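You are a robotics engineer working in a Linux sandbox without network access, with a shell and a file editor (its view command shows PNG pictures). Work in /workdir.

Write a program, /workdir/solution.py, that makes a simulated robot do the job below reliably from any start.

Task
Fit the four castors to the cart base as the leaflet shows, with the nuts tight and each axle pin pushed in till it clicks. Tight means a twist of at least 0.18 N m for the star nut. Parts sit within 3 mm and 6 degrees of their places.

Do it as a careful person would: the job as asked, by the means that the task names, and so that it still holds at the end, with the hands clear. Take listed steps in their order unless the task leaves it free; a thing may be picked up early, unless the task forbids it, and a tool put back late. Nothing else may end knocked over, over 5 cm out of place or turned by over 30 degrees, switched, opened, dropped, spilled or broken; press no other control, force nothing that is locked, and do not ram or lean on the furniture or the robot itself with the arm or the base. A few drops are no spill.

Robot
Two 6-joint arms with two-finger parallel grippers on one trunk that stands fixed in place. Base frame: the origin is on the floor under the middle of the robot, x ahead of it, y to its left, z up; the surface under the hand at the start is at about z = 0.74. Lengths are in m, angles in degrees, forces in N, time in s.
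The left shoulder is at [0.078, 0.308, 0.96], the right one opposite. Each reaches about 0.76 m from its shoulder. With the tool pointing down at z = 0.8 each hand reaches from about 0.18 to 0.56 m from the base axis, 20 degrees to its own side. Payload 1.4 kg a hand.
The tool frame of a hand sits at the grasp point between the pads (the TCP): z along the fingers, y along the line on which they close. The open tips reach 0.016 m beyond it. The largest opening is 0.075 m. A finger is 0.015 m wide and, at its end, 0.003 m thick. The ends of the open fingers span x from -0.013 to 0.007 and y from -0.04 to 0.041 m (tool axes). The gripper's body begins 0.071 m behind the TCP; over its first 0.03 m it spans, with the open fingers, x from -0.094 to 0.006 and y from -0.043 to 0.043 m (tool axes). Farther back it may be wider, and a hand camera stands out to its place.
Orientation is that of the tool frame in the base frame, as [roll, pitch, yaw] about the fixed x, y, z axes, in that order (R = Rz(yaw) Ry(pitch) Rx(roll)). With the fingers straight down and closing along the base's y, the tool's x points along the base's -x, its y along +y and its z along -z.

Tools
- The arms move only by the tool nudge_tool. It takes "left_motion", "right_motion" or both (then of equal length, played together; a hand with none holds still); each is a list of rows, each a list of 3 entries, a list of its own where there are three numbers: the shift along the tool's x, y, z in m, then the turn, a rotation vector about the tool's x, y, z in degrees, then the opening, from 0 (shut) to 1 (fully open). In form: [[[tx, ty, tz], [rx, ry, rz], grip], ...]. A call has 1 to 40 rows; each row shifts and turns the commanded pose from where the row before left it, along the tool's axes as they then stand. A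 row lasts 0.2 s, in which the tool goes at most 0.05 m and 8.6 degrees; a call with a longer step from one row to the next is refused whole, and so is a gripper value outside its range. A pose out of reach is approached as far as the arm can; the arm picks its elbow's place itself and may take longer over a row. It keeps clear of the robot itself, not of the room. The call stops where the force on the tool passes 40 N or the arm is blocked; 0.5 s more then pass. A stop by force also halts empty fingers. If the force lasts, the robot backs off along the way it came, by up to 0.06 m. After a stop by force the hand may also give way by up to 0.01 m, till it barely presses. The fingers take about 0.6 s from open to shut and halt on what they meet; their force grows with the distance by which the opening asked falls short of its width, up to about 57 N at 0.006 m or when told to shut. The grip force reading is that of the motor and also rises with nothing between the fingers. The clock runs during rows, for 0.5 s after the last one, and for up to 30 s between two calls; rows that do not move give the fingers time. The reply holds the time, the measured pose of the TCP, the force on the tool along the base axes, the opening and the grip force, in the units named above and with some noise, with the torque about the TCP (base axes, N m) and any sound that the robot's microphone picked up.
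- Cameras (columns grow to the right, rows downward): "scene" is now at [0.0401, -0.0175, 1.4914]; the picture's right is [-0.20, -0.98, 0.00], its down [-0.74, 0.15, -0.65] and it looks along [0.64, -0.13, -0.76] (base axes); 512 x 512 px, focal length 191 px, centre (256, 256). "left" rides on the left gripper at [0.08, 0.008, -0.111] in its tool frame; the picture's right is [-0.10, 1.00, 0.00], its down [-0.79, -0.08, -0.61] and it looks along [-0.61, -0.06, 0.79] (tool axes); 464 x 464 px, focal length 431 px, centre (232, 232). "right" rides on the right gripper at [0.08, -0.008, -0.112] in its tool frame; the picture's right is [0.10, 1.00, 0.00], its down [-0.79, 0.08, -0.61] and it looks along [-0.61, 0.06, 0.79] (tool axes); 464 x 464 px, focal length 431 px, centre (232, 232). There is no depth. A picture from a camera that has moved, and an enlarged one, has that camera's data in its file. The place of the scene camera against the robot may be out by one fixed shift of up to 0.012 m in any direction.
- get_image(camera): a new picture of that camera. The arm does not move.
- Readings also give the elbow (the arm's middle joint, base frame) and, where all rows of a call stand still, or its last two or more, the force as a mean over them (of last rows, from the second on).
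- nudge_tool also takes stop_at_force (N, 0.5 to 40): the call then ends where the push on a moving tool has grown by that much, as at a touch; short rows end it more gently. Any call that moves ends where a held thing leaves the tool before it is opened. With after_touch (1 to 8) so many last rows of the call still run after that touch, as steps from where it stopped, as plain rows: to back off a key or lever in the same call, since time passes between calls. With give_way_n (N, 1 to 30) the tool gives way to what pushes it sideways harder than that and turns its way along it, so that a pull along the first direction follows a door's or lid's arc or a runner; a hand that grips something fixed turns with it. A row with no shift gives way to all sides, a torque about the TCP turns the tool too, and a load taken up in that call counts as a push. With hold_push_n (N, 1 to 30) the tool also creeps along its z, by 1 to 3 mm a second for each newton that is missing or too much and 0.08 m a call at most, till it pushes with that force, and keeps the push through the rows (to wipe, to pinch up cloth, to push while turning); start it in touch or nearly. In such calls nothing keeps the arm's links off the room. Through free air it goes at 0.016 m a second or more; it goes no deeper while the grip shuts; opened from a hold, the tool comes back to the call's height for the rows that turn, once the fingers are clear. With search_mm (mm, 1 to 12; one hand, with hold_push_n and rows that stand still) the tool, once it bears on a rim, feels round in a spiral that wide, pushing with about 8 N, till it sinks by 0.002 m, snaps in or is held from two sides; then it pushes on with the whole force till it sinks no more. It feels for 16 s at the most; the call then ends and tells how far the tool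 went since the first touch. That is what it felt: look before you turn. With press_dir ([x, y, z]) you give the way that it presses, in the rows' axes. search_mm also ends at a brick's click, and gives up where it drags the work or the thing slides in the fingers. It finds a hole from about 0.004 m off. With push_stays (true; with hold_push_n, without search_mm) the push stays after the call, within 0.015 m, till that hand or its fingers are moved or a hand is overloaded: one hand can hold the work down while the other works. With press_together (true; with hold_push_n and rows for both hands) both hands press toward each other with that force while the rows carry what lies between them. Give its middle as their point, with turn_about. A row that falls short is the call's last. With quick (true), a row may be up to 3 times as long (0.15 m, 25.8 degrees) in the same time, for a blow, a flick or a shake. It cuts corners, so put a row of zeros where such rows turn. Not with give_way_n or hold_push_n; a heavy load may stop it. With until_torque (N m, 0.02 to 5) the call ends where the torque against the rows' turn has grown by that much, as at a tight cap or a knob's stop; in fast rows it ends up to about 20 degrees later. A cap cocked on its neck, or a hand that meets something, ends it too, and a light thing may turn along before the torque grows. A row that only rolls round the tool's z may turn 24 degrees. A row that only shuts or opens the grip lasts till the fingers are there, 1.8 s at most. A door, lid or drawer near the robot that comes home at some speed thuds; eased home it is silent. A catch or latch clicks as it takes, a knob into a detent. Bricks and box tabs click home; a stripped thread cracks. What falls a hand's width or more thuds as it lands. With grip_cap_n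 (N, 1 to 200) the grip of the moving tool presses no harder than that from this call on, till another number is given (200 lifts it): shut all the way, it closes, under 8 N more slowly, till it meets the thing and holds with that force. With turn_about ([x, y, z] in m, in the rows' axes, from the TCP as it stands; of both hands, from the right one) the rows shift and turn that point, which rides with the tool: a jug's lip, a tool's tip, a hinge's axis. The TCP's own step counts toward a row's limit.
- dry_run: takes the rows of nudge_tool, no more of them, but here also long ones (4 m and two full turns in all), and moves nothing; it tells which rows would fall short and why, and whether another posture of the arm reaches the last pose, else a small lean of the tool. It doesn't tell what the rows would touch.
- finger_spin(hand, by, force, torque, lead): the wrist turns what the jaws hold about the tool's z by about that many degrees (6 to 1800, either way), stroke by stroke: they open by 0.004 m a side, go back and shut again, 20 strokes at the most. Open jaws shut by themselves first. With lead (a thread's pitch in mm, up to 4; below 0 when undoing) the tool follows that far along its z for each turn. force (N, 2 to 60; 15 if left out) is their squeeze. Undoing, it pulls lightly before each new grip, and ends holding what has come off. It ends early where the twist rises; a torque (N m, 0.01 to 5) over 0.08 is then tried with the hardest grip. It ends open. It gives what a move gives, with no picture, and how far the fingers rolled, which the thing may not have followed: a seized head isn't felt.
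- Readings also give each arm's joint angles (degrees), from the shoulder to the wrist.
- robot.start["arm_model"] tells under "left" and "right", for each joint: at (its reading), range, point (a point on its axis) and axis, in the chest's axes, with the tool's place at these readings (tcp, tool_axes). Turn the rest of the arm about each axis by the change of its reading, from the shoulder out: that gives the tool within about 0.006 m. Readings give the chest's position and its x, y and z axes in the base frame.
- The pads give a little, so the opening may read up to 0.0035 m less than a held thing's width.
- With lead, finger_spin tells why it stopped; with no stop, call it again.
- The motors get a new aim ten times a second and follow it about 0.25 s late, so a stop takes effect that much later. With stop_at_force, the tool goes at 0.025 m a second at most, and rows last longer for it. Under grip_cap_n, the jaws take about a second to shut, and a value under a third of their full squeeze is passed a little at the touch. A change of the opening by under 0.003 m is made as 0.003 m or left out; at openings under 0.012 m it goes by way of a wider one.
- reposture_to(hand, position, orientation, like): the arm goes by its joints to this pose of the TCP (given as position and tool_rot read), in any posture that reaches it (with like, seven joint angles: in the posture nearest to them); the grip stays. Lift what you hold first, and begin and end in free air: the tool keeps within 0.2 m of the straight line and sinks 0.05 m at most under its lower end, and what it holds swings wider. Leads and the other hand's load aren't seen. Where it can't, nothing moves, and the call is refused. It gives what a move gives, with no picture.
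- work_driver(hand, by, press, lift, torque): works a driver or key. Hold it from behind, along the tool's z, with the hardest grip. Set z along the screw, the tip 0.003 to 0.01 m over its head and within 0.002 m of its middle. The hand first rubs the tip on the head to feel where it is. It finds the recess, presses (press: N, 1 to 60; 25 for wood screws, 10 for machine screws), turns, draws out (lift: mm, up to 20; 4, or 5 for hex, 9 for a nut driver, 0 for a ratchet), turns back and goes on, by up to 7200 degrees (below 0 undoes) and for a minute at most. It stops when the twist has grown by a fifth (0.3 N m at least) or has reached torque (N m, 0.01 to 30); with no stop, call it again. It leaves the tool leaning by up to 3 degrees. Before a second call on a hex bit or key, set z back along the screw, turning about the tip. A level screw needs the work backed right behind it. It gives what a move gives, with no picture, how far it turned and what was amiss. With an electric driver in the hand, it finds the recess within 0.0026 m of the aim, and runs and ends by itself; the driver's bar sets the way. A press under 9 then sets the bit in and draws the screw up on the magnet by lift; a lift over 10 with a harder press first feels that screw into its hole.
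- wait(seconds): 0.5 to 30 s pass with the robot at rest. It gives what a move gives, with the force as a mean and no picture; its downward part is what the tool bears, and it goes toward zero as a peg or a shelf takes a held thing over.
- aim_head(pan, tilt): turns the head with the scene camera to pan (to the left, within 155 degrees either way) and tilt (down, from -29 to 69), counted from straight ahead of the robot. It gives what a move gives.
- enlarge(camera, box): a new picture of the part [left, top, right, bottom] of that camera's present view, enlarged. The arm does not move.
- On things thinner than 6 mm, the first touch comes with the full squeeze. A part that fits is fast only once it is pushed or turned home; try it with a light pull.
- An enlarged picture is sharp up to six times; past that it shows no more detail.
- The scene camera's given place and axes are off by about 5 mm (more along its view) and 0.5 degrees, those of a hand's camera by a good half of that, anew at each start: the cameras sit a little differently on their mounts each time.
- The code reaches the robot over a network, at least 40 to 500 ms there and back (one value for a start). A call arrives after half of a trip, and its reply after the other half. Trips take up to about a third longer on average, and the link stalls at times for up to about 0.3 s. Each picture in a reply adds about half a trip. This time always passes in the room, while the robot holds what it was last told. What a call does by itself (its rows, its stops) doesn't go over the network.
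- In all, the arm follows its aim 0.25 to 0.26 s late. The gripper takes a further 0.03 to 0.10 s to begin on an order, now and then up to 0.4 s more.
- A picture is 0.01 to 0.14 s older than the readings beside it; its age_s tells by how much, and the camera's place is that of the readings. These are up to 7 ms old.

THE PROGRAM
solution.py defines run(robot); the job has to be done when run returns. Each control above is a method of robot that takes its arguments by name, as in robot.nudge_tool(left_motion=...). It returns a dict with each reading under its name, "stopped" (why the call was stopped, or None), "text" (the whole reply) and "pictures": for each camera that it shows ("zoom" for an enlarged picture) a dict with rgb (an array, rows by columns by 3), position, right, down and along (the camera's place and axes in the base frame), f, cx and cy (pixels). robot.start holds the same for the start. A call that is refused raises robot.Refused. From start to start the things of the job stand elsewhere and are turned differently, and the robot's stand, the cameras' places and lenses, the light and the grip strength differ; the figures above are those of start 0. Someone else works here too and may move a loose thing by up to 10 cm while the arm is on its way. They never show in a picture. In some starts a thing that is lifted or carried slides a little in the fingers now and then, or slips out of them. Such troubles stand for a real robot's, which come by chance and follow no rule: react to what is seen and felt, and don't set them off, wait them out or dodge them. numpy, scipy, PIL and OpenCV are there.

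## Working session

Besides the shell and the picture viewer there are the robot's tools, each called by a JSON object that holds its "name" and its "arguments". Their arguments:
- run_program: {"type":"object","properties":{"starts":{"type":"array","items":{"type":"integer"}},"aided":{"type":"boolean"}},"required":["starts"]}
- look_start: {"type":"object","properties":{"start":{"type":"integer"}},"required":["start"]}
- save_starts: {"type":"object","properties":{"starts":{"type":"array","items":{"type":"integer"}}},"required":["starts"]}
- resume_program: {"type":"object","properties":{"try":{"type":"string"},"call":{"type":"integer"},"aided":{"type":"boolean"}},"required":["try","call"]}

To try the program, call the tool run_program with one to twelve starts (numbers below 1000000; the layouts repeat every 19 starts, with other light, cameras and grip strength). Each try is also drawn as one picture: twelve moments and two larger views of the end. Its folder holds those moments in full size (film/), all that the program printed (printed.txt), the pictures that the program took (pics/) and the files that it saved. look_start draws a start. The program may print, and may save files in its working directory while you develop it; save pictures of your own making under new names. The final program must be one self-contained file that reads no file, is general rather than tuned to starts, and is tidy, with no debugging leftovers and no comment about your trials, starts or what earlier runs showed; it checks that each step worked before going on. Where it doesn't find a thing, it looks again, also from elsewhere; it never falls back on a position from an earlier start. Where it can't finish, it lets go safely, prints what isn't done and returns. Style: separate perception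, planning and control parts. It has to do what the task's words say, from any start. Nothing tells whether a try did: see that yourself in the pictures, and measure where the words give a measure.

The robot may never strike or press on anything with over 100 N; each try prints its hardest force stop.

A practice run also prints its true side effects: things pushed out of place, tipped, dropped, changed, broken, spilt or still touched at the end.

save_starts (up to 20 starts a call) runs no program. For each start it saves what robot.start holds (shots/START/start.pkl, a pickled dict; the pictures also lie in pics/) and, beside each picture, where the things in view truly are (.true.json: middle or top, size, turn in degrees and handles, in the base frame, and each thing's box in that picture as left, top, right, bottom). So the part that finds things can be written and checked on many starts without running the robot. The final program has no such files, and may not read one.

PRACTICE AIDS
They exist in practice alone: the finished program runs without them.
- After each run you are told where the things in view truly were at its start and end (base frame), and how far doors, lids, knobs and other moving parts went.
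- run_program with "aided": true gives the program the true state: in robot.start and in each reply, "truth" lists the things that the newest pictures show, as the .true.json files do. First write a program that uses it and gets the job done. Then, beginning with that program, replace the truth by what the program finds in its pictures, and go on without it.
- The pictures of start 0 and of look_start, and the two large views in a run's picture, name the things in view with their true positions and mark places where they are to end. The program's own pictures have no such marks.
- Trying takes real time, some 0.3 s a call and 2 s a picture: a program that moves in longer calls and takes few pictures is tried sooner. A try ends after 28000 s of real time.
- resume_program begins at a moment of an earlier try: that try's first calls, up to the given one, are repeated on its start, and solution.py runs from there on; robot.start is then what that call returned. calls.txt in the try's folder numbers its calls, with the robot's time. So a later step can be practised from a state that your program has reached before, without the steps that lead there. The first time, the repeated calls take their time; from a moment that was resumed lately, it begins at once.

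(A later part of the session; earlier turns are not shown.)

```bash
cd /workdir && cat src/p4_world.py
```

```text
# ---------------------------------------------------------------- perception: the workplace

TABLE_Z = .74
LEAFLET_X, LEAFLET_HALF = .205, .235   # the leaflet stands behind the middle of the board
UPRIGHT = np.eye(3)
RESTS = dict(   # the ways a thing can lie: its turn from upright, the period and the step of its heading
    base=[(UPRIGHT, 180, 4)],
    pad=[(UPRIGHT, 180, 7.5)],
    fork=[(UPRIGHT, 360, 7.5)],
    wheel=[(UPRIGHT, 180, 12)],
    pin=[(UPRIGHT, 360, 15)],
    nut=[(UPRIGHT, 60, 15), (turn("x", 56 * DEG), 360, 30)])
CLEAR = dict(board=.25, base=.3, pad=.35, fork=.3, wheel=.35, pin=.35, nut=.35, finger=.3)   # least score of a true fit
SURE = .52                                                                                     # score beyond doubt


class Trouble(Exception):
    """A step that did not work."""


def read_pose(reply, hand):
    return pose(Rotation.from_euler("xyz", reply[hand + "_tool_rot"], degrees=True).as_matrix(), reply[hand + "_position"])


class World:
    """Finds the kit with the head camera and keeps track of it with the hand cameras."""

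    def __init__(self, robot, chains):
        self.robot, self.belief = robot, Belief()
        self.board, self.base = Frame(self.belief, "board"), Frame(self.belief, "base")
        self.parts = [Frame(self.belief, kind) for kind in ("pad", "fork", "wheel", "pin", "nut") for _ in range(4)]
        self.sites = leaflet_sites(self.base)
        self.holders, self.mirages, self.head, self.wide = [], [], None, None
        self.tools, self.cameras, self.fingers = {}, {}, {}
        for hand, chain in chains.items():
            read = read_pose(robot.start, hand)
            tool = self.tools[hand] = Tool(self.belief, chain, read)
            mount = inv(read) @ camera_pose(robot.start["pictures"][hand])
            self.cameras[hand] = Frame(self.belief).put(tool.T @ mount, tool, spread(2.3, .3))
            self.fingers[hand] = [Frame(self.belief, "finger", finger_shape(side)).put(tool.T, tool, spread(.1, 0))
                                  for side in (1, -1)]

    # -- what lies where

    def held(self, hand):
        return next((t for t in self.parts if t.parent is self.tools[hand] and not t.lost), None)

    def standing(self):
        return [t for t in [self.board, self.base] + self.parts if not t.lost and not isinstance(t.parent, Tool)]

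    def support(self, point, margin=0.):
        """Height of the table, board or base under a point, with these grown by the margin."""
        if self.board.lost:
            return TABLE_Z
        for thing, half, top in ((self.base, BASE_HALF, BASE_TOP), (self.board, BOARD_HALF, 0)):
            if not thing.lost and (np.abs(apply(inv(thing.T), point)[:2]) < half + margin).all():
                return thing.T[2, 3] + top
        return self.board.T[2, 3] - BOARD_THICK

    def lying(self, kind, R, point, floor=None):
        """The pose of a thing with these axes whose middle is over the point and which touches what is under it."""
        shape = SHAPES[kind]
        floor = self.support(point) if floor is None else floor
        return pose(R, np.r_[point[:2] - (R @ shape.centre)[:2], floor - (shape.corners @ R[2]).min()])

    def lay(self, thing, T, mm=3., deg=5.):
        """Believes that a loose thing lies at T; it is level and at its height unless something may prop it up."""
        middle = apply(T, thing.shape.centre)
        if thing is self.board:
            return thing.put(T, None, spread((20, 20, 1), (.05, .05, 2)))
        on_edge = thing.kind in ("nut", "pin") and self.support(middle, .015) != self.support(middle, -.015)
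        propped = on_edge or thing.kind == "pin" or thing.kind == "nut" and abs(T[2, 2]) < .95
        height, tilt = (4, 6) if propped else (.3, .3)
        return thing.put(T, self.board, spread((mm, mm, height), (tilt, tilt, deg)))

    def vacant(self, thing, T):
        """Whether a thing could lie at T: not inside another part, on the leaflet or where none turned out to be."""
        middle = apply(T, thing.shape.centre)
        if thing is self.board:
            return True
        x, y, _ = apply(inv(self.board.T), middle)
        if x > LEAFLET_X and abs(y) < LEAFLET_HALF:
            return False
        if any(kind == thing.kind and np.linalg.norm(middle - point) < .012 for kind, point in self.mirages):
            return False
        for other in self.standing():
            if other in self.parts and other is not thing and np.linalg.norm(other.middle - middle) < .08:
                inside = apply(inv(other.T), middle)[None]
                if max(solid.depth(inside)[0] for solid in other.shape.solids) > -.7 * np.ptp(thing.shape.corners, axis=0).min() / 2:
                    return False
        return True

    # -- finding things in a picture

    def search(self, view, kind, centres, span, rests=None, lift=0.):
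        """Likely poses of a thing within the span of the given points, each with its score and the view."""
        shape, found = SHAPES[kind], []
        for centre in centres:
            floor = self.support(centre) + lift
            reach = span * view.f / np.linalg.norm(centre - view.camera.T[:3, 3])
            for R in rests or [turn("z", a * DEG) @ R for R, period, step in RESTS[kind] for a in np.arange(0, period, step)]:
                T = self.lying(kind, R, centre, floor)
                middle = apply(T, shape.centre)
                for score, slid in view.slide(view.edges(shape, T, clip=False), reach, 60, 2):
                    found.append((score, R, view.pixels(middle) + slid, middle[2], floor - lift))
        found.sort(key=lambda f: -f[0])
        guesses = []
        for score, R, uv, z, floor in found[:150]:
            floor_there = self.support(view.on_plane(uv, z))
            point = view.on_plane(uv, z + floor_there - floor)
            guesses.append((score, view, self.lying(kind, R, point, floor_there + lift)))
        return guesses

    def try_fit(self, view, thing, blockers, span=0):
        """The score and the refined pose of one thing, leaving the belief as it is."""
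        fit = Fit(view, [thing], blockers)
        found = fit.edges() if span else None
        if found:
            fit.jump(found, span)
        fit.refine((6, 4, 3, 2))
        score, T = fit.scores.get(thing, 0) * min(1, fit.counts.get(thing, 0) / 20), thing.T
        fit.undo()
        return score, T

    def adopt(self, things, guesses, blockers=(), tries=4):
        """Gives things of one kind the best of the guessed poses that hold up; those left over are lost."""
        probe, tried = things[0], []
        apart = .6 * np.sort(np.ptp(probe.shape.corners, axis=0))[1]
        for thing in things:
            thing.lost = True
        blockers = self.standing() + list(blockers)
        for _, view, T in sorted(guesses, key=lambda g: -g[0]):
            alike = sum(np.linalg.norm(apply(T, probe.shape.centre) - apply(U, probe.shape.centre)) < apart for _, U in tried)
            if len(tried) < (len(things) + 3) * tries and alike < tries and self.vacant(probe, T):
                tried.append(self.try_fit(view, self.lay(probe, T), blockers, 0 if probe in self.parts else 12))
                probe.lost = True
        waiting = list(things)
        for score, T in sorted(tried, key=lambda t: -t[0]):
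            if waiting and score > CLEAR[probe.kind] + .05 and self.vacant(waiting[0], T):
                self.lay(waiting.pop(0), T)
        DEBUG("adopt", probe.kind, len(things), len(waiting), np.array(sorted(t[0] for t in tried)[::-1][:8]))

    def confirm(self, view, things, blockers):
        """Fits things to a picture, leaving out those that are not where they were thought to be."""
        scores = {}
        for _ in range(3):
            fit = Fit(view, things, blockers)
            found = fit.edges()
            if found and fit.doubt(found) > 2:
                fit.jump(found, 12 + 3 * fit.doubt(found))
            fit.refine()
            scores.update({t: s for t, s in fit.scores.items() if fit.counts[t] > 12})
            amiss = [t for t in fit.scores if fit.scores[t] < CLEAR[t.kind]]
            if not any(fit.counts[t] > 12 for t in amiss):
                fit.keep()
                break
            things = [t for t in fit.scores if t not in amiss]
            fit.undo()
        return scores

    # -- the head camera

    def zoom(self, point, half):
        """An enlarged head-camera picture of the surroundings of a point."""
        u, v = self.wide.pixels(point)
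        w = int(half * self.wide.f / np.linalg.norm(point - self.head.T[:3, 3]))
        u, v = (int(np.clip(c, w, n - w)) for c, n in zip((u, v), self.wide.limit))
        return View(self.robot.enlarge(camera="scene", box=[u - w, v - w, u + w, v + w])["pictures"]["zoom"], self.head)

    def grid(self, xs, ys):
        return [apply(self.board.T, (x, y, 0)) for x in xs for y in ys]

    def find_board(self):
        self.robot.aim_head(pan=0, tilt=56)
        picture = self.robot.get_image(camera="scene")["pictures"]["scene"]
        self.head = Frame(self.belief).put(camera_pose(picture), None, spread(8, .5))
        self.wide = View(picture, self.head)
        view = self.zoom(np.array([.5, 0, TABLE_Z]), .6)
        centres = [np.array([x, y, TABLE_Z]) for x in np.arange(.42, .63, .04) for y in np.arange(-.2, .21, .08)]
        headings = [turn("z", a * DEG) for a in np.arange(-12, 12.1, 2)]
        self.adopt([self.board], self.search(view, "board", centres, .05, headings))
        if self.board.lost:
            raise Trouble("the kit's board is not in sight")
        self.confirm(view, [self.board], [])

    def find_base(self):
        view, before = self.zoom(self.board.middle, .36), self.base.T
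        self.adopt([self.base], self.search(view, "base", self.grid((-.1, -.03, .04), (-.08, 0, .08)), .05))
        if self.base.lost:
            raise Trouble("the cart base is not in sight")
        self.lay(self.base, nearest_like("base", self.base.T, before))

    def survey(self):
        """Checks every thing with the head camera and looks for those that are lost."""
        first = not self.holders
        if self.board.lost:
            self.find_board()
        middles = self.grid([-.005], (.42, .14, -.14, -.42))
        views = [self.zoom(middle, .23) for middle in middles]
        for _ in range(2):
            if self.base.lost:
                self.find_base()
            scores = {}
            for view in views:
                for thing, score in self.confirm(view, self.standing(), self.standing() + self.holders).items():
                    scores[thing] = max(score, scores.get(thing, 0))
            for thing, score in scores.items():
                thing.lost = thing.parent is self.board and score < CLEAR[thing.kind] + .05
            if not self.base.lost:
                break
        for kind in RESTS:
            lost, guesses = [t for t in self.parts if t.kind == kind and t.lost], []
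            for view, middle in zip(views, middles) if lost else []:
                centres = [middle + (x, y, 0) for x in (-.16, -.04, .08, .2) for y in (-.07, .07)]
                guesses += self.search(view, kind, centres, .08, lift=.007 * (first and kind == "pin"))
            if lost:
                self.adopt(lost, guesses)
        for view in views:
            self.confirm(view, self.standing(), self.standing() + self.holders)
        if first:
            self.add_holders()

    def add_holders(self):
        """Wheels come in cradles and pins on rests, which stay where they are."""
        for part in self.parts:
            if part.kind in ("wheel", "pin") and not part.lost:
                T = pose(turn("z", heading(part.T[:3, 0])), np.r_[part.T[:2, 3], self.board.T[2, 3]])
                self.holders.append(Frame(self.belief, "cradle" if part.kind == "wheel" else "rest").put(T, self.board, 0))
                if part.kind == "pin":
                    part.put(T @ shift(z=.014), self.board, spread((3, 3, .3), (1, 1, 4)))

    # -- the hand cameras

    def hand_view(self, hand, gap):
        picture = self.robot.get_image(camera=hand)["pictures"][hand]
        tool, camera = self.tools[hand], self.cameras[hand]
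        tool.q = tool.chain.inverse(camera_pose(picture) @ inv(camera.anchor))
        tool.drift()
        for finger, side in zip(self.fingers[hand], (1, -1)):
            finger.anchor = shift(y=side * gap / 2)
        return View(picture, camera, 365)

    def follow_held(self, view, part, blockers):
        """Measures how a part sits in the fingers, where it may have slid or swung."""
        tool, before = part.parent, part.local
        loose = spread((2, .3, 2), (1.5, 4, 1.5))
        part.loosen(.15 * loose)
        score, _ = self.try_fit(view, part, blockers)
        if score < max(SURE, part.score - .08):
            tried = []
            for swing in (0, 8, -8, 18, -18, 30, -30, 45, -45):
                about = shift(z=.008) @ pose(turn("y", swing * DEG)) @ shift(z=-.008)
                tried.append(self.try_fit(view, part.put(tool.T @ about @ before, tool, 2 * loose), blockers, 40))
                if tried[-1][0] > max(SURE, part.score - .08):
                    break
            best, T = max(tried, key=lambda t: t[0])
            part.put(T if best > score + .03 else tool.T @ before, tool, loose)
        part.score = self.confirm(view, [part], blockers).get(part, 0)
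        return part.score

    def follow_loose(self, view, thing, blockers):
        """Measures where a loose thing lies, looking round for it if it is not where it was."""
        before = thing.T
        thing.loosen(spread((1.5, 1.5, .1), (0, 0, 2)))
        score, T = self.try_fit(view, thing, blockers, 16)
        if score < SURE and thing is self.base:
            thing.lost = score < CLEAR["base"] + .1
        elif score < SURE:
            centres = [thing.middle + (x, y, 0) for x in (-.06, 0, .06) for y in (-.06, 0, .06)]
            guesses = [(1, view, T), (1, view, before)] + self.search(view, thing.kind, centres, .04)
            self.adopt([thing], guesses, [b for b in blockers if b is not thing and b not in self.standing()])
        if thing.lost:
            return 0
        return self.confirm(view, [thing], blockers).get(thing, 0)

    def look(self, hand, gap, sought=None):
        """Updates the belief from a hand-camera picture; gives the score of each thing in sight."""
        view, held, scores = self.hand_view(hand, gap), self.held(hand), {}
        things = self.standing()
        blockers = things + self.holders + self.fingers[hand] + [held] * bool(held)
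        if held:
            scores[held] = self.follow_held(view, held, blockers)
        else:
            self.confirm(view, self.fingers[hand], self.fingers[hand])
        for thing in things:
            if thing.parent is self.board:
                thing.loosen(spread((.1, .1, 0), (0, 0, .05)))
        scores.update(self.confirm(view, [t for t in things if t is not sought], blockers))
        if sought:
            scores[sought] = self.follow_loose(view, sought, blockers)
        SHOW(self, view, scores, blockers, sought or held)
        return scores
```

```bash
cd /workdir && cat src/p5_plan.py src/p6_arm.py
```

```text
# ---------------------------------------------------------------- planning: room for the hand

def hand_points():
    """Points on the gripper in the tool's axes, and the side with which each moves as the fingers open."""
    points = []
    for z in (16, 14, 10, 6, 0, -7, -15, -24, -31, -38, -48, -71):
        front, back, inner, outer = (np.interp(-z, -FINGER[:, 0], column) for column in FINGER[:, 1:].T)
        for x in np.linspace(back, front, int((front - back) / (7 if z > -20 else 16)) + 2):
            points += [(x, side * y, z, side) for side in (1, -1) for y in (inner, outer)]
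    body = np.r_[block((-94, -44, 6), (-45, 0, 45), (-71, -101)), block((-80, -10), (-35, 35), (-135, -170)),
                 block((20, 45, 65), (-8, 8), (-113,)), block((72, 86, 102), (-22, 0, 22), (-104, -120, -136))]
    points = np.r_[points, np.c_[body, np.zeros(len(body))]]
    return points[:, :3] * MM, points[:, 3]


HAND_POINTS, HAND_SIDES = hand_points()


def hand_cloud(gap):
    return HAND_POINTS + np.outer(HAND_SIDES, (0, gap / 2, 0))


class Terrain:
    """The height of whatever stands on the table."""
    CELL, ORIGIN, SIZE = 1.5 * MM, np.array([.1, -.8]), (560, 1070)
    WALL = .6   # the room may end this far beside the middle of the board

    def __init__(self, world, without=()):
        board = world.board.T
        self.heights, self.grown = np.full(self.SIZE, board[2, 3] - BOARD_THICK, np.float32), {}
        x, y = (self.ORIGIN[k] + self.CELL * np.arange(self.SIZE[k]) - board[k, 3] for k in (0, 1))
        self.heights[np.ix_(x > LEAFLET_X, np.abs(y) < LEAFLET_HALF)] += .3
        self.heights[:, np.abs(y) > self.WALL] += .3
        for thing in world.standing() + world.holders:
            for solid in thing.shape.solids if thing not in without else []:
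                self.add(solid, thing.T)

    def cells(self, P):
        return np.clip(np.rint((P[..., :2] - self.ORIGIN) / self.CELL).astype(int), 0, np.array(self.SIZE) - 1)

    def add(self, solid, T):
        cells = self.cells(apply(T, solid.corners))
        (i, j), (k, m) = cells.min(0), cells.max(0) + 1
        x, y = np.meshgrid(self.ORIGIN[0] + self.CELL * np.arange(i, k), self.ORIGIN[1] + self.CELL * np.arange(j, m), indexing="ij")
        top, bottom = np.full(x.shape, np.inf), np.full(x.shape, -np.inf)
        for a, b, c, d in solid.planes @ inv(T):
            z = -(a * x + b * y + d - .4 * self.CELL * np.hypot(a, b)) / (c if abs(c) > 1e-6 else 1e-6)
            top, bottom = (np.minimum(top, z), bottom) if c > -1e-6 else (top, np.maximum(bottom, z))
        patch = self.heights[i:k, j:m]
        patch[:] = np.where(top > bottom, np.maximum(patch, top), patch)

    def headroom(self, poses, points, margin):
        """For each pose, the least height of the points over anything within the margin beside them."""
        reach = int(round(margin / self.CELL))
        if reach not in self.grown:
            self.grown[reach] = cv2.dilate(self.heights, cv2.getStructuringElement(cv2.MORPH_ELLIPSE, (2 * reach + 1,) * 2))
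        P = apply(poses, points)
        cells = self.cells(P)
        return (P[..., 2] - self.grown[reach][cells[..., 0], cells[..., 1]]).min(-1)


# ---------------------------------------------------------------- planning: grips

class Grip:
    """A way to hold a part: the tool's pose in the part's axes, with the width held and a cost."""

    def __init__(self, centre, across, along, reach, tilt, width, cost=0., leans=(), fits=True):
        y, along, centre = np.array(across, float), np.array(along, float), np.array(centre) * MM
        R = np.c_[np.cross(y, along), y, along]
        outline = np.r_[FINGER[5::-1, [1, 0]], FINGER[:6, [2, 0]]] * MM
        side, depth = (outline @ turn("y", -tilt * DEG)[::2, ::2].T).T
        tip, level = depth.argmax(), depth.max() - reach * MM
        middle = (np.interp(level, depth[:tip + 1], side[:tip + 1]) + np.interp(-level, -depth[tip:], side[tip:])) / 2
        self.T = pose(R @ turn("y", -tilt * DEG), centre - R @ (middle, 0, level))
        self.width, self.cost, self.tilt, self.fits = width * MM, cost, tilt, fits
        self.opening = min(self.width + 16 * MM, 74 * MM)
        self.leant = [(np.eye(4), 0.)] + [(shift(*centre) @ pose(exp_rot(R[:, 0] * lean * side * DEG)) @ shift(*-centre), .5 + lean / 8)
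                                          for lean in leans for side in (1, -1)]


DOWN = (0, 0, -1)
GRIPS = dict(
    pad=[Grip((x, 0, 5), (0, 1, 0), DOWN, 3.5, tilt, 50, abs(tilt - 10) / 30 + abs(x) / 60)
         for x in (0, -20, 20) for tilt in (-10, 0, 10, 20, 30, 40)],
    fork=[Grip((x, 0, 16), (0, -1, 0), DOWN, 7, tilt, 28.2, abs(tilt) / 30, (8, 14, 20))
          for x, tilt in ((9.5, -20), (9, -10), (6.5, 0), (4, 10))]
    + [Grip((25, -1.6, 35), (0, side, 0), DOWN, 8, tilt, 31.4, 1.5 + abs(tilt - 15) / 30, (8, 14, 20))
       for side in (1, -1) for tilt in (0, 15, 30)],
    nut=[Grip((0, 0, 11), (0, 1, 0), DOWN, 6.5, tilt, 26.5, abs(tilt) / 40, (8, 15), tilt == 0)
         for tilt in (-30, -15, 0, 15, 25, 35, 42, 47, 51, 55)],
    wheel=[Grip((0, 0, 0), (1, 0, 0), DOWN, 9, tilt, 53.8, abs(tilt - 15) / 30) for tilt in (-15, 0, 15, 25, 35, 45)],
    pin=[Grip((-7.5, 0, 0), (0, side, 0), DOWN, 4.5, tilt, 14.1, abs(tilt - 15) / 30)
         for side in (1, -1) for tilt in (-15, 0, 10, 20, 30, 40)])
PIN_PROUD = 10 * MM   # a pin is let go this far from home, then squeezed in
SQUEEZES = [Grip(AXLE + (0, (CHEEK + PIN_HEAD + PIN_PROUD / MM - CATCH) / 2, 0), (0, side, 0), DOWN, 7, tilt, 55, abs(tilt - 10) / 30)
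            for side in (1, -1) for tilt in (-15, 0, 10, 20, 30, 40)]
PEG_GRIPS = {(x, y): [Grip((x * PEG[0], y * PEG[1], PEG_TOP - 5), (y, 0, 0), DOWN, 4.5, tilt, 5.8, abs(tilt - 20) / 30)
                      for tilt in (10, 20, 30)] for x in (1, -1) for y in (1, -1)}


def way_out(T):
    """The direction nearest to straight up in which open fingers leave what lies between them."""
    up = np.array([0, 0, 1.]) - T[..., 2, 1, None] * T[..., :3, 1]
    return up / np.linalg.norm(up, axis=-1, keepdims=True)


def backed(T, distance, direction=None):
    return pose(T[..., :3, :3], T[..., :3, 3] + distance * (way_out(T) if direction is None else np.asarray(direction)))


def release_pose(site):
    return site.T @ shift(x=-PIN_PROUD) if site.kind == "pin" else site.T


# ---------------------------------------------------------------- planning: which hand takes a part where

class Leg:
    """One carry: the hand, the grip, the tool's pose in the part's axes at each end, and the part's next pose."""

    def __init__(self, hand, grip, take, leave, goal, final):
        self.hand, self.grip, self.take, self.leave, self.goal, self.final = hand, grip, take, leave, goal, final


class Planner:
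    CARRY = 6.   # the cost of one more carry

    def __init__(self, world):
        self.world = world

    def strain(self, hand, poses, rise=.03):
        """How awkward tool poses are for an arm, there and a little higher; infinite if out of reach."""
        tool, total = self.world.tools[hand], 0
        for height, share in ((0, 1.), (rise, .5)):
            q = tool.chain.inverse(backed(poses, height, (0, 0, 1))) - tool.offset
            slack = tool.chain.slack(q) / DEG
            total = total + np.where(slack > 3 * share, share * (np.maximum(14 - slack, 0) / 8) ** 2, np.inf)
        return total + (np.maximum(50 * DEG - q[..., 2], 0) / (30 * DEG)) ** 2 + (q[..., 4] / (45 * DEG)) ** 2

    def rate(self, hand, poses, gap, terrain):
        """The cost of having the tool at each of the poses, with the fingers open by the gap."""
        cost = np.full(poses.shape[:-2], np.inf)
        steep = (poses[..., 2, 2] < -.45) & (np.abs(poses[..., 2, 1]) < .8)
        cost[steep] = self.strain(hand, poses[steep]) + 2 * poses[steep][:, 2, 1] ** 2
        cloud = hand_cloud(gap)
        for margin, penalty in ((1.5 * MM, np.inf), (4.5 * MM, 1.5), (9 * MM, .5)):
            left = np.isfinite(cost)
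            cost[left] += np.where(terrain.headroom(poses[left], cloud, margin) > .7 * MM, 0, penalty)
        return cost

    def options(self, kind, places, terrain, taking=False):
        """For each hand, grip and pose of the part: the least cost, and the tool's pose in the part's axes."""
        likes, grips = likenesses(kind), GRIPS[kind]
        costs = np.zeros((len(HANDS), len(grips), len(places)))
        locals_ = np.zeros(costs.shape + (4, 4))
        for g, grip in enumerate(grips):
            variants = grip.leant if taking else grip.leant[:1]
            local = np.concatenate([likes @ lean @ grip.T for lean, _ in variants])
            extra = np.repeat([cost for _, cost in variants], len(likes))
            for h, hand in enumerate(HANDS):
                cost = self.rate(hand, np.array(places)[:, None] @ local, grip.opening, terrain) + extra
                costs[h, g], locals_[h, g] = cost.min(1) + grip.cost / 2, local[cost.argmin(1)]
        return costs, locals_

    def stopovers(self, part, terrain):
        """Poses in which a part can be put down on the way, on the base or on the board."""
        world, kind = self.world, part.kind
        spots = [apply(world.base.T, (x, y, 0)) for x, y in ((0, 0), (-.04, 0), (.04, 0), (0, .05), (0, -.05), (0, .1), (0, -.1))]
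        spots += world.grid((-.13, -.07, 0), (-.39, -.35, .26, .36))
        period = dict(nut=15, pad=180, wheel=180).get(kind, 360)
        places = [world.lying(kind, turn("z", a * DEG), spot) for spot in spots for a in np.arange(0, period, 15)]
        outline = part.shape.rows[::3, :3]
        return [T for T in places if terrain.headroom(T, outline, 12 * MM) > -1 * MM
                and np.ptp([world.support(corner) for corner in apply(T, part.shape.corners[::2])]) < MM]

    def route(self, part, site):
        """The first leg of the cheapest way of a part to its site, or None."""
        kind, grips = part.kind, GRIPS[part.kind]
        terrain = Terrain(self.world, [part])
        start, takes = self.options(kind, [part.T], terrain, taking=True)
        end, leaves = self.options(kind, [release_pose(site)], terrain)
        end[:, [not grip.fits for grip in grips]] = np.inf
        places, costs, to_go = [release_pose(site)], end, np.zeros(1)
        if np.isfinite(start.min()) and (start + end).min() > self.CARRY:
            stops = self.stopovers(part, terrain)
            between, lays = self.options(kind, stops, terrain)
            places, costs, leaves = places + stops, np.concatenate([end, between], 2), np.concatenate([leaves, lays], 2)
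            to_go = np.r_[0, np.full(len(stops), np.inf)]
            for _ in range(3):
                to_go[1:] = self.CARRY + (between + (costs + to_go).min(2, keepdims=True)).min((0, 1))
        total = start + costs + to_go
        h, g, n = np.unravel_index(total.argmin(), total.shape)
        DEBUG("route", kind, site.corner, "start %.1f end %.1f total %.1f" % (start.min(), end.min(), total.min()), HANDS[h], g, grips[g].tilt, n)
        if np.isfinite(total.min()):
            return Leg(HANDS[h], grips[g], takes[h, g, 0], leaves[h, g, n], places[n], n == 0)

    def choose(self, frame, grips, hands=HANDS):
        """The best of the hands, and the best of the grips on a thing."""
        terrain, local = Terrain(self.world), np.array([grip.T for grip in grips])
        costs = np.array([self.rate(hand, frame.T @ local, grips[0].opening, terrain) + [grip.cost for grip in grips] for hand in hands])
        if not np.isfinite(costs.min()):
            raise Trouble("no hand reaches the %s" % frame.kind)
        h, g = np.unravel_index(costs.argmin(), costs.shape)
        return hands[h], grips[g]

    def base_handles(self):
        """A grip for each hand on the near peg at its side of the base."""
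        base = self.world.base
        places = {corner: apply(base.T, np.r_[PEG * corner, 0] * MM) for corner in PEG_GRIPS}
        return dict(self.choose(base, PEG_GRIPS[min(places, key=lambda c: places[c][0] - side * places[c][1])], [hand])
                    for hand, side in zip(HANDS, (1, -1)))

    def sweep(self, part, gap):
        """How to rake a part nearer with the open fingertips: the hand, their pose behind it, and the way they go."""
        world, best = self.world, (np.inf,)
        terrain, others = Terrain(world), Terrain(world, [part])
        middle = np.r_[part.middle[:2], max(world.support(part.middle), world.board.T[2, 3]) + 2 * MM]
        outline = part.shape.rows[::3, :3]
        for hand in HANDS:
            radial = heading(middle - world.tools[hand].chain.root)
            for aside in np.arange(-30, 31, 10) * DEG:
                outward = turn("z", radial + aside)[:, 0]
                free = others.headroom(backed(part.T, -np.arange(1, 16)[:, None] * .01, outward), outline, 3 * MM) > -2 * MM
                length = .01 * np.argmin(np.r_[free, False])
                tilts = np.arange(10, 53, 3)[:, None] * DEG
                R = hanging(radial + aside, tilts)
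                beyond = np.arange(0, .08, .003)[:, None]
                poses = pose(R, middle + beyond * outward - R @ (FINGER[0, [1, 3, 0]] * MM))
                cost = self.rate(hand, poses, gap, terrain) + 3 * tilts + 20 * beyond[:, 0] + 2 * abs(aside) - 40 * min(length, .1)
                at = np.unravel_index(cost.argmin(), cost.shape)
                if length > .015 and cost[at] < best[0]:
                    best = cost[at], hand, poses[at], -outward * (length + .004)
        if not np.isfinite(best[0]):
            raise Trouble("no hand reaches behind a %s" % part.kind)
        return best[1:]

    def base_cost(self, T):
        """How hard the worst stud of a base at T is to reach with an upright tool, through a quarter turn."""
        studs = apply(T, block((STUD[0], -STUD[0]), (STUD[1], -STUD[1]), (STUD_TOP,)) * MM)
        poses = pose(hanging(np.arange(-180, 180, 15) * DEG)[None], studs[:, None])
        return np.min([np.sort(self.strain(hand, poses, .02), 1)[:, 2] for hand in HANDS], 0).clip(max=50).max()

    def base_goal(self):
        """A pose for the base from which the hands reach all four corners, with its near studs over the board."""
        world, base = self.world, self.world.base
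        terrain = Terrain(world, [base] + [p for p in world.parts if p.parent is not world.board])
        now = inv(world.board.T) @ base.T
        rim, best = base.shape.rows[base.shape.rows[:, 2] < 2 * MM, :3], []
        for x in np.arange(STUD[0] * MM - BOARD_HALF[0] + .002, now[0, 3] + .02, .01):
            for y in now[1, 3] + np.arange(-.06, .061, .01):
                T = nearest_like("base", world.board.T @ shift(x, y), base.T)
                if terrain.headroom(T, rim, 14 * MM) > -2 * MM:
                    best.append((self.base_cost(T) + 15 * abs(y - now[1, 3]) + 5 * abs(x - now[0, 3]), T))
        return min(best, key=lambda b: b[0])[1] if best else base.T

    def way(self, hand, goal, gap, clear=.018):
        """Tool poses from where a hand is to the goal, passing over everything with what it holds."""
        tool, held = self.world.tools[hand], self.world.held(hand)
        cloud = np.r_[hand_cloud(gap), apply(held.local, held.shape.rows[::2, :3])] if held else hand_cloud(gap)
        poses = tool.chain.between(tool.T, goal, np.linspace(0, 1, 41))
        needed = poses[:, 2, 3] + clear - np.maximum(Terrain(self.world).headroom(poses, cloud, .012), -.1)
        along = np.r_[0, np.cumsum(np.linalg.norm(np.diff(poses[:, :2, 3], axis=0), axis=1) + .002)]
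        poses[:, 2, 3] = np.maximum(poses[:, 2, 3], (needed - .5 * np.abs(along - along[:, None])).max(1))
        return poses


# ---------------------------------------------------------------- control: one arm

def drive(motions, **options):
    """Plays the rows of one arm, or of both together; tells whether all of them ran."""
    robot, count = next((arm.robot, len(rows)) for arm, rows in motions.items())
    for first in range(0, count, 40):
        reply = robot.nudge_tool(**{arm.hand + "_motion": rows[first:first + 40] for arm, rows in motions.items()}, **options)
        stopped = reply["stopped"] or "now the measured" in reply["text"] or "out of reach" in reply["text"]
        for arm in motions:
            arm.note(reply)
            arm.aim = arm.read if stopped else arm.aim
        HEARD(reply)
        if stopped:
            return False
    return True


class Arm:
    """Moves a tool to true poses, making up for the joints' offsets and friction."""
    FULL_GAP = .075
    STRIDE, TWIST = .035, 7.5 * DEG   # the most that one row moves

    def __init__(self, robot, hand, tool):
        self.robot, self.hand, self.tool, self.chain = robot, hand, tool, tool.chain
        self.note(robot.start)
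        self.aim, self.opening, self.parked = self.read, min(self.gap, self.FULL_GAP), False

    def note(self, reply):
        self.read, self.gap = read_pose(reply, self.hand), reply[self.hand + "_finger_gap"]
        self.tool.q = self.chain.inverse(self.read)
        return reply

    def joints(self, T):
        """The readings at which the tool is truly at T, or as near as the joints allow."""
        low = self.chain.LOW + np.array([1, 1, 8, 1, 1, 1]) * DEG
        return np.clip(self.chain.inverse(T) - self.tool.offset, low, self.chain.HIGH - DEG)

    def rows(self, poses, openings=None):
        self.parked, rows = False, []
        for T, opening in zip(poses, [self.opening] * len(poses) if openings is None else openings):
            step = inv(self.aim) @ T
            rows.append([step[:3, 3].tolist(), (log_rot(step[:3, :3]) / DEG).tolist(), float(opening / self.FULL_GAP)])
            self.aim, self.opening = T, opening
        return rows

    def play(self, poses, openings=None, **options):
        """Commands a pose for each row; tells whether all rows ran."""
        return drive({self: self.rows(poses, openings)}, **options)

    def paced(self, start, joints, stride):
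        """Evenly timed poses along a path of joint angles."""
        joints = np.r_[start[None], np.reshape(joints, (-1, 6))]
        poses = self.chain.forward(joints)
        steps = np.array([difference(a, b) for a, b in zip(poses[1:], poses)])
        time = np.r_[0, np.cumsum(np.maximum(np.linalg.norm(steps[:, :3], axis=1) / stride,
                                             np.linalg.norm(steps[:, 3:], axis=1) / self.TWIST) + 1e-9)]
        ticks = np.linspace(0, time[-1], int(time[-1]) + 2)[1:]
        return list(self.chain.forward(np.array([np.interp(ticks, time, column) for column in joints.T]).T))

    def follow(self, *stretches, stride=STRIDE, **options):
        """Goes along each run of true poses in turn, pausing for a row between them."""
        rows, at = [], self.chain.inverse(self.aim)
        for poses in stretches:
            joints = self.joints(poses)
            rows += rows[-1:] + self.paced(at, joints, stride)
            at = joints[-1]
        return self.play(rows, **options)

    def slide(self, T, stride=STRIDE):
        """Goes straight to a pose near by."""
        return self.follow(line(self.tool.T, T), stride=stride)

    def set_gap(self, gap, rows=4):
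        return self.play([self.aim] * rows, [min(gap, self.FULL_GAP)] * rows)

    def nudge(self, change):
        """Changes the commanded joint angles by a little."""
        aim = self.chain.inverse(self.aim)
        return self.play(self.paced(aim, aim + change, .008))

    def glide(self, goal, direction, start, end, step=4 * MM, lag=None):
        """Closes in on a goal along a line, from one distance to another, in short steps that each correct the last.

        Every joint keeps moving one way, so its friction stays the same. With a lag it ends where the
        tool is held back by that much. Gives the distance that is left."""
        distances = np.linspace(start, end, max(1, round(abs(start - end) / step)) + 1)
        wanted = self.joints(backed(goal, distances[:, None], direction))
        stuck = np.zeros(6)
        for k in range(1, len(distances)):
            before = self.tool.q
            error, ahead = wanted[k - 1] - before, wanted[k] - wanted[k - 1]
            still = np.abs(ahead) < .08 * DEG
            change = ahead + np.where(still, .7, max(.35, .8 / k)) * error + stuck * still * np.sign(error) * .08 * DEG
            ran = self.nudge(change)
            error = wanted[k] - self.tool.q
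            stuck = (np.abs(self.tool.q - before) < .07 * DEG) & (np.abs(error) > .08 * DEG)
            left = (self.tool.T[:3, 3] - goal[:3, 3]) @ direction
            DEBUG("  glide %.1f left %.1f" % (distances[k] / MM, left / MM), difference(self.tool.T, backed(goal, left, direction)) / spread(1, 1), "q", error / DEG, "u", (self.chain.inverse(self.aim) - self.tool.q) / DEG)
            if not ran or lag and left - distances[k] > lag:
                break
        return left

    def spin(self, **options):
        reply = self.note(self.robot.finger_spin(hand=self.hand, **options))
        self.aim, self.opening = self.read, self.gap
        return reply
```

```bash
cd /workdir && cat src/p7_job.py dev/rec.py dev/dbg.py dev/main.py
```

```text
# ---------------------------------------------------------------- control: the job

GATES = dict(pad=STUD_TOP * MM - BASE_TOP, fork=(STUD_TOP - PAD_THICK) * MM - BASE_TOP, wheel=36 * MM,
             nut=(STUD_TOP - PAD_THICK - PLATE_THICK) * MM - BASE_TOP, pin=PIN_SHAFT * MM - PIN_PROUD)   # where parts first meet
UP = np.array([0, 0, 1.])


class Job:
    def __init__(self, robot):
        self.world = World(robot, {hand: Chain(robot.start, hand) for hand in HANDS})
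        self.planner = Planner(self.world)
        self.arms = {hand: Arm(robot, hand, self.world.tools[hand]) for hand in HANDS}

    # -- getting about

    def look(self, arm, sought=None):
        return self.world.look(arm.hand, arm.gap, sought)

    def travel(self, arm, goal, gap=None):
        """Takes the tool to a pose over everything in the way, with the other arm drawn back."""
        for other in self.arms.values():
            if other is not arm:
                self.park(other)
        self.carry(arm, goal, gap)

    def carry(self, arm, goal, gap=None):
        start = arm.tool.T
        way = self.planner.way(arm.hand, goal, max(arm.gap, gap or 0))
        if way[0, 2, 3] > start[2, 3] + 5 * MM and not arm.follow(line(start, way[0])):
            raise Trouble("the hand was stopped as it rose")
        arm.opening = arm.opening if gap is None else gap
        if not arm.follow(way, line(way[-1], goal), stride=.025 if self.world.held(arm.hand) else arm.STRIDE):
            raise Trouble("the hand was stopped on its way")

    def park(self, arm):
        if arm.parked:
            return
        azimuth = (40 if arm.hand == "left" else -35) * DEG
        goal = pose(hanging(azimuth), np.r_[arm.chain.root[:2] + .14 * np.array([np.cos(azimuth), np.sin(azimuth)]), .94])
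        if self.world.board.lost:
            arm.follow(arm.chain.between(arm.tool.T, goal, np.linspace(0, 1, 21)))
        else:
            self.carry(arm, goal)
        arm.parked = True

    def survey(self):
        for arm in self.arms.values():
            self.park(arm)
        self.world.survey()

    def close_in(self, arm, goal, direction, start, end, sought=None):
        """Comes down a line to a distance from a goal, which is measured anew half way."""
        middle = max(start - 16 * MM, (start + end) / 2)
        arm.glide(goal(), direction, start, middle)
        self.look(arm, sought)
        return arm.glide(goal(), direction, middle, end)

    def hover(self, arm, thing, local, gap, height):
        """Brings open fingers over a place on a loose thing; tells whether the thing is still where it was."""
        before = thing.T
        self.travel(arm, backed(before @ local, height), gap)
        self.look(arm, thing)
        if thing.lost:
            self.world.mirages.append((thing.kind, apply(before, thing.shape.centre)))
            raise Trouble("a %s is no longer where it was" % thing.kind)
        change = difference(nearest_like(thing.kind, thing.T, before), before)
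        DEBUG("hover change", change / spread(1, 1))
        return np.linalg.norm(change[:3]) < .012 and np.linalg.norm(change[3:]) < 8 * DEG

    # -- bringing things within reach

    def rake(self, part):
        """Draws a part nearer over the board with the tips of the open fingers."""
        gap = dict(pad=40, nut=12).get(part.kind, 20) * MM
        for _ in range(3):
            hand, behind, way = self.planner.sweep(part, gap)
            arm, local = self.arms[hand], inv(part.T) @ behind
            if self.hover(arm, part, local, gap, .05):
                break
        arm.slide(backed(part.T @ local, 28 * MM, UP))
        self.close_in(arm, lambda: part.T @ local, UP, 28 * MM, 0, part)
        length = min(np.linalg.norm(way), .11)
        outward, start = -way / np.linalg.norm(way), arm.tool.T
        arm.glide(backed(part.T @ local, -length, outward), outward, length, 0, .012)
        self.world.lay(part, backed(part.T, 6 * MM - length, outward), 8, 10)
        clear = backed(arm.tool.T, 6 * MM, outward)
        arm.follow(line(arm.tool.T, clear), line(clear, backed(clear, .06, UP)))
        self.look(arm, part)

    def pull_base(self, goal):
        """Takes the base by its two near pegs and slides it to a pose."""
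        base, grips = self.world.base, self.planner.base_handles()
        arms = {self.arms[hand]: grip for hand, grip in grips.items()}
        for arm, grip in arms.items():
            before = base.T
            self.carry(arm, backed(before @ grip.T, .07), .035)
            self.look(arm, base)
            if base.lost or np.linalg.norm(base.T[:3, 3] - before[:3, 3]) > .02:
                return
        for arm, grip in arms.items():
            arm.slide(backed(base.T @ grip.T, 30 * MM, UP))
            self.close_in(arm, lambda: base.T @ grip.T, UP, 30 * MM, 0, base)
        drive({arm: arm.rows([arm.aim] * 5, [0] * 5) for arm in arms})
        DEBUG("base gaps", [arm.gap / MM for arm in arms])
        if all(arm.gap > 2 * MM for arm in arms):
            held = {arm: inv(base.T) @ arm.tool.T for arm in arms}
            for T in list(line(base.T, goal)) + [goal] * 2:
                aims = {arm: arm.chain.inverse(arm.aim) + .7 * (arm.joints(T @ held[arm]) - arm.tool.q) for arm in arms}
                if not drive({arm: arm.rows(line(arm.aim, arm.chain.forward(aims[arm]))[1::2]) for arm in arms}):
                    break
                DEBUG("  drag", [difference(arm.tool.T, T @ held[arm]) / spread(1, 1) for arm in arms], [arm.gap / MM for arm in arms])
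            drive({arm: arm.rows(line(arm.aim, arm.read)[1::2]) for arm in arms})
            seen = [arm.tool.T @ inv(held[arm]) @ grip.T for arm, grip in arms.items()]
            was = [base.T @ grip.T for grip in arms.values()]
            R = turn("z", heading(seen[0][:3, 3] - seen[1][:3, 3]) - heading(was[0][:3, 3] - was[1][:3, 3]))
            move = (np.mean(seen, 0)[:3, 3] - R @ np.mean(was, 0)[:3, 3]) * (1, 1, 0)
            self.world.lay(base, pose(R, move) @ base.T, 4, 2)
        drive({arm: arm.rows([arm.aim] * 3, [.035] * 3) for arm in arms})
        for arm in arms:
            arm.slide(backed(arm.tool.T, .06, UP))
        for arm in arms:
            if not base.lost:
                self.look(arm, base)
        DEBUG("dragged", difference(base.T, goal) / spread(1, 1))

    def bring_base(self):
        """Sees to it that the base lies where the hands reach all of its corners."""
        base = self.world.base
        for _ in range(4):
            if base.lost:
                self.survey()
            goal = self.planner.base_goal()
            DEBUG("base", base.T[:2, 3], self.planner.base_cost(base.T), "goal", goal[:2, 3], self.planner.base_cost(goal))
            if self.planner.base_cost(base.T) < self.planner.base_cost(goal) + 1.5:
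                return
            self.pull_base(goal)

    # -- taking and leaving parts

    def take(self, part, site):
        """Picks a part up for the first leg of its way to a site."""
        for _ in range(4):
            leg = self.planner.route(part, site)
            if leg is None:
                self.rake(part)
                continue
            arm = self.arms[leg.hand]
            planned = part.T
            if self.hover(arm, part, leg.take, leg.grip.opening, .06):
                break
        else:
            raise Trouble("a %s can't be got at" % part.kind)

        def goal():
            return nearest_like(part.kind, part.T, planned) @ leg.take

        direction = way_out(goal())
        arm.slide(backed(goal(), 28 * MM))
        self.close_in(arm, goal, direction, 28 * MM, 0, part)
        arm.set_gap(0, 5)
        DEBUG("gripped", part.kind, "gap %.1f" % (arm.gap / MM))
        if not -4.5 * MM < arm.gap - leg.grip.width < 4 * MM:
            arm.set_gap(leg.grip.opening)
            arm.slide(backed(arm.tool.T, .05))
            raise Trouble("the fingers did not close on the %s" % part.kind)
        found = nearest_like(part.kind, part.T, planned)
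        like = min(likenesses(part.kind), key=lambda L: np.abs(L @ leg.grip.T - leg.take)[:3, :3].sum())
        slack = (inv(arm.tool.T) @ found @ leg.take)[:3, 3] * (1, 0, 1)
        part.put(arm.tool.T @ shift(*slack) @ inv(like @ leg.grip.T) @ inv(found) @ part.T, arm.tool, spread((1.5, .4, 1.5), (2, 4, 2)))
        part.score = SURE
        if not arm.slide(backed(arm.tool.T, .03), .012):
            raise Trouble("the %s did not come up" % part.kind)
        self.check_hold(arm, part, leg.grip)
        return leg

    def check_hold(self, arm, part, grip):
        score = self.look(arm)[part]
        DEBUG("held", part.kind, "%.2f" % score, "gap %.1f" % (arm.gap / MM), "vs grip", difference(nearest_like(part.kind, part.local, inv(grip.T)), inv(grip.T)) / spread(1, 1))
        if arm.gap < grip.width - 6 * MM:
            part.lost = True
            raise Trouble("the %s slipped out" % part.kind)

    def tool_goal(self, arm, part, place, leave):
        """The tool's pose at which the held part is at a place, as near to the planned pose as may be."""
        return nearest_like(part.kind, place, place @ leave @ part.local) @ inv(part.local)

    def let_go(self, arm, grip):
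        arm.set_gap(grip.opening)
        return arm.tool.T

    def put_down(self, arm, part, leg):
        world = self.world
        place = inv(world.base.T) @ leg.goal

        def goal():
            return self.tool_goal(arm, part, world.base.T @ place, leg.leave)

        self.travel(arm, backed(goal(), 25 * MM, UP))
        self.check_hold(arm, part, leg.grip)
        arm.glide(goal(), UP, 25 * MM, -1.5 * MM, lag=2.5 * MM)
        T = part.T
        self.let_go(arm, leg.grip)
        world.lay(part, world.lying(part.kind, T[:3, :3] if part.kind == "pin" else nearest_like(part.kind, leg.goal, T)[:3, :3], apply(T, part.shape.centre)))
        arm.slide(backed(arm.tool.T, .045))
        self.look(arm, part)

    # -- fitting parts

    def enter(self, arm, part, site, leg):
        """Brings a held part to its site and into it; gives the distance that it stays short."""
        gate = GATES[part.kind]

        def goal():
            return self.tool_goal(arm, part, release_pose(site), leg.leave)

        direction = -site.T[:3, 0] if part.kind == "pin" else UP
        self.travel(arm, backed(backed(goal(), gate + 28 * MM, direction), 15 * MM, UP))
        self.check_hold(arm, part, leg.grip)
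        for attempt in range(4):
            arm.slide(backed(goal(), gate + 28 * MM, direction), .012)
            self.close_in(arm, goal, direction, gate + 28 * MM, gate + 1.5 * MM)
            if self.look(arm).get(self.world.base, 1) < .35:
                raise Trouble("the base has moved")
            DEBUG("gate", part.kind, site.misfit(part.T)[0] / MM, site.misfit(part.T)[1] / DEG)
            end = gate - 4 * MM if part.kind == "nut" else -1.5 * MM
            left = arm.glide(goal(), direction, gate + 1.5 * MM, end, 3 * MM, 3.5 * MM)
            self.look(arm)
            DEBUG("entered", part.kind, "left %.1f" % (left / MM), site.misfit(part.T)[0] / MM, site.misfit(part.T)[1] / DEG)
            left = (part.T[:3, 3] - release_pose(site)[:3, 3]) @ direction
            if part.kind == "nut" or left < 3 * MM:
                return left
            arm.slide(backed(goal(), gate + 40 * MM, direction), .012)
        raise Trouble("the %s does not go on" % part.kind)

    def fit(self, arm, part, site, leg):
        self.enter(arm, part, site, leg)
        if part.kind == "nut":
            self.tighten(arm, part, site)
        T = part.T
        self.let_go(arm, leg.grip)
        part.put(T if part.kind == "pin" else nearest_like(part.kind, site.T, T), site.parent, spread(1.5, 2))
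        site.part = part
        arm.slide(backed(arm.tool.T, .045))
        score = self.look(arm).get(part, 0)
        DEBUG("placed", part.kind, "%.2f" % score, site.misfit(part.T)[0] / MM, site.misfit(part.T)[1] / DEG)
        if part.kind == "pin":
            self.squeeze(site)

    def tighten(self, arm, part, site):
        for _ in range(4):
            reply = arm.spin(by=720, force=15, torque=.25, lead=1.5)
            HEARD(reply)
            self.look(arm)
            DEBUG("nut", site.misfit(part.T)[0] / MM, site.misfit(part.T)[1] / DEG)
            if reply["stopped"]:
                break

    def squeeze(self, site):
        fork, pin = site.parent, site.part
        hand, grip = self.planner.choose(fork, SQUEEZES)
        arm, local = self.arms[hand], grip.T
        self.travel(arm, backed(fork.T @ local, .045), 72 * MM)
        self.look(arm)
        direction = way_out(fork.T @ local)
        arm.slide(backed(fork.T @ local, 28 * MM))
        self.close_in(arm, lambda: fork.T @ local, direction, 28 * MM, 0)
        home = arm.chain.forward(arm.chain.inverse(arm.aim) + arm.joints(fork.T @ shift(y=-PIN_PROUD / 2) @ local) - arm.tool.q)
        arm.play([arm.aim] * 3 + list(line(arm.aim, home)[1::2]) + [home] * 3, [.064, .058, .055, .052, .049, .046, .043, .03, 0, 0])
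        DEBUG("squeezed gap %.1f" % (arm.gap / MM))
        arm.set_gap(65 * MM)
        pin.put(nearest_like("pin", site.T, pin.T), fork, spread(1.5, 2))
        arm.slide(backed(arm.tool.T, .05))
        self.look(arm)
        DEBUG("pin home", site.misfit(pin.T)[0] / MM)

    # -- the whole

    def fill(self, site):
        world, part = self.world, None
        for _ in range(8):
            try:
                if part is None or part.lost:
                    if any(p.lost for p in world.parts if p.kind == site.kind):
                        self.survey()
                    loose = [p for p in world.parts if p.kind == site.kind and not p.lost and p.parent is world.board]
                    part = min(loose, key=lambda p: p.T[0, 3])
                leg = self.take(part, site)
                if leg.final:
                    return self.fit(self.arms[leg.hand], part, site, leg)
                self.put_down(self.arms[leg.hand], part, leg)
            except Trouble as trouble:
                DEBUG("TROUBLE", trouble)
                if any(world.held(hand) for hand in HANDS):
                    raise
        raise Trouble("no %s could be fitted" % site.kind)

    def assemble(self):
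        self.survey()
        self.bring_base()
        for site in sorted(self.world.sites, key=lambda s: (STEPS.index(s.kind), -round(s.T[0, 3], 1), s.T[1, 3])):
            if WANTED(self, site):
                self.fill(site)


# ---- development only
import pickle, time, sys
np.set_printoptions(precision=2, suppress=True, linewidth=200)
class Rec:
    def __init__(s, robot):
        s._r = robot; s.start = robot.start; s.Refused = robot.Refused
        s.f = open('calls.pkl', 'wb'); s.n = 0; s.t0 = time.time()
        s._put('start', {}, robot.start)
    def _put(s, name, kw, r):
        r = dict(r)
        if r.get('pictures'):
            r['pictures'] = {k: dict(v, rgb=cv2.imencode('.png', np.ascontiguousarray(v['rgb']))[1].tobytes()) for k, v in r['pictures'].items()}
        pickle.dump((name, kw, r, time.time() - s.t0), s.f); s.f.flush()
    def __getattr__(s, name):
        fn = getattr(s._r, name)
        def call(**kw):
            r = fn(**kw); s.n += 1; s._put(name, kw, r); return r
        return call


# ---- development only
import os
LOG=[None]
def DEBUG(*a):
    if LOG[0] is None: print(*a)
    else: print('[%d]'%LOG[1].n,*a,file=LOG[0],flush=True)
def SHOW(W,view,scores,blockers,focus):
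    DEBUG('look',' '.join('%s%s:%.2f'%(t.kind,'*'*(t is focus),s) for t,s in scores.items()))
    if LOG[0] is None: return
    found=Fit(view,[b for b in blockers if b.kind not in('cradle','rest') and not b.lost],blockers).edges()
    im=cv2.resize(np.clip(view.rgb*1.4,0,255).astype(np.uint8),None,fx=1.5,fy=1.5,interpolation=cv2.INTER_CUBIC)[:560]
    for t,e in found.items():
        for u,v in (e[:,3:5]*1.5).astype(int): im[max(0,v-1):v+1,max(0,u-1):u+1]=(255,0,255) if t is focus or t.parent in W.tools.values() else (0,255,255)
    os.makedirs('fits',exist_ok=True);cv2.imwrite('fits/%04d.jpg'%LOG[1].n,im[...,::-1],[1,88])

def HEARD(r):
    t=[l for l in r['text'].split('\n') if not l.startswith(('time:','left_','right_','chest','head pan','left joints','right joints'))]
    if t or r['stopped']: DEBUG('HEARD',r['stopped'],t)
import traceback
def WANTED(job,site):
    ok=site.kind in KINDS and (SITES is None or (int(site.T[0,3]>job.world.base.T[0,3]),int(site.T[1,3]>job.world.base.T[1,3])) in SITES)
    if ok: DEBUG('=====',site.kind,site.corner,site.T[:2,3]);CHECKPOINT(job)
    return ok
def CHECKPOINT(job):
    r=job.world.robot;job.world.robot=None
    for a in job.arms.values(): a.robot=None
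    try: open('state_%04d.pkl'%r.n,'wb').write(dumps(job))
    except Exception as e: DEBUG('nocheck',e)
    job.world.robot=r
    for a in job.arms.values(): a.robot=r
import io,types
class PK(pickle.Pickler):
    def persistent_id(s,o):
        if isinstance(o,type) and globals().get(o.__name__) is o and o.__module__==Job.__module__: return ('c',o.__name__)
        if isinstance(o,Shape):
            for k,v in SHAPES.items():
                if v is o: return ('s',k)
            return ('f',int(np.sign(o.centre[1])))
class UP_(pickle.Unpickler):
    def persistent_load(s,p): return globals()[p[1]] if p[0]=='c' else SHAPES[p[1]] if p[0]=='s' else finger_shape(p[1])
def dumps(o):
    if o.world.wide is not None: o.world.wide.maps={};o.world.wide.rgb=None;o.world.wide.slopes=None
    f=io.BytesIO();PK(f).dump(o);return f.getvalue()
def restore(path,robot):
    job=UP_(open(path,'rb')).load();job.world.robot=robot
    for a in job.arms.values(): a.robot=robot
    return job
def run(robot):
    robot=Rec(robot);LOG[:]=[open('log.txt','w'),robot]
    try:
        if STATE:
            robot.n=int(STATE[-8:-4]);job=restore(STATE,robot)
            for site in sorted(job.world.sites, key=lambda s: (STEPS.index(s.kind), -round(s.T[0, 3], 1), s.T[1, 3])):
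                if site.part is None and WANTED(job,site): job.fill(site)
        else:
            job=Job(robot);job.assemble()
        CHECKPOINT(job)
        for a in job.arms.values(): job.park(a)
        print('done',robot.n,'calls %.0f s'%(time.time()-robot.t0))
    except Exception:
        DEBUG(traceback.format_exc());print(robot.n,traceback.format_exc()[-300:])
```

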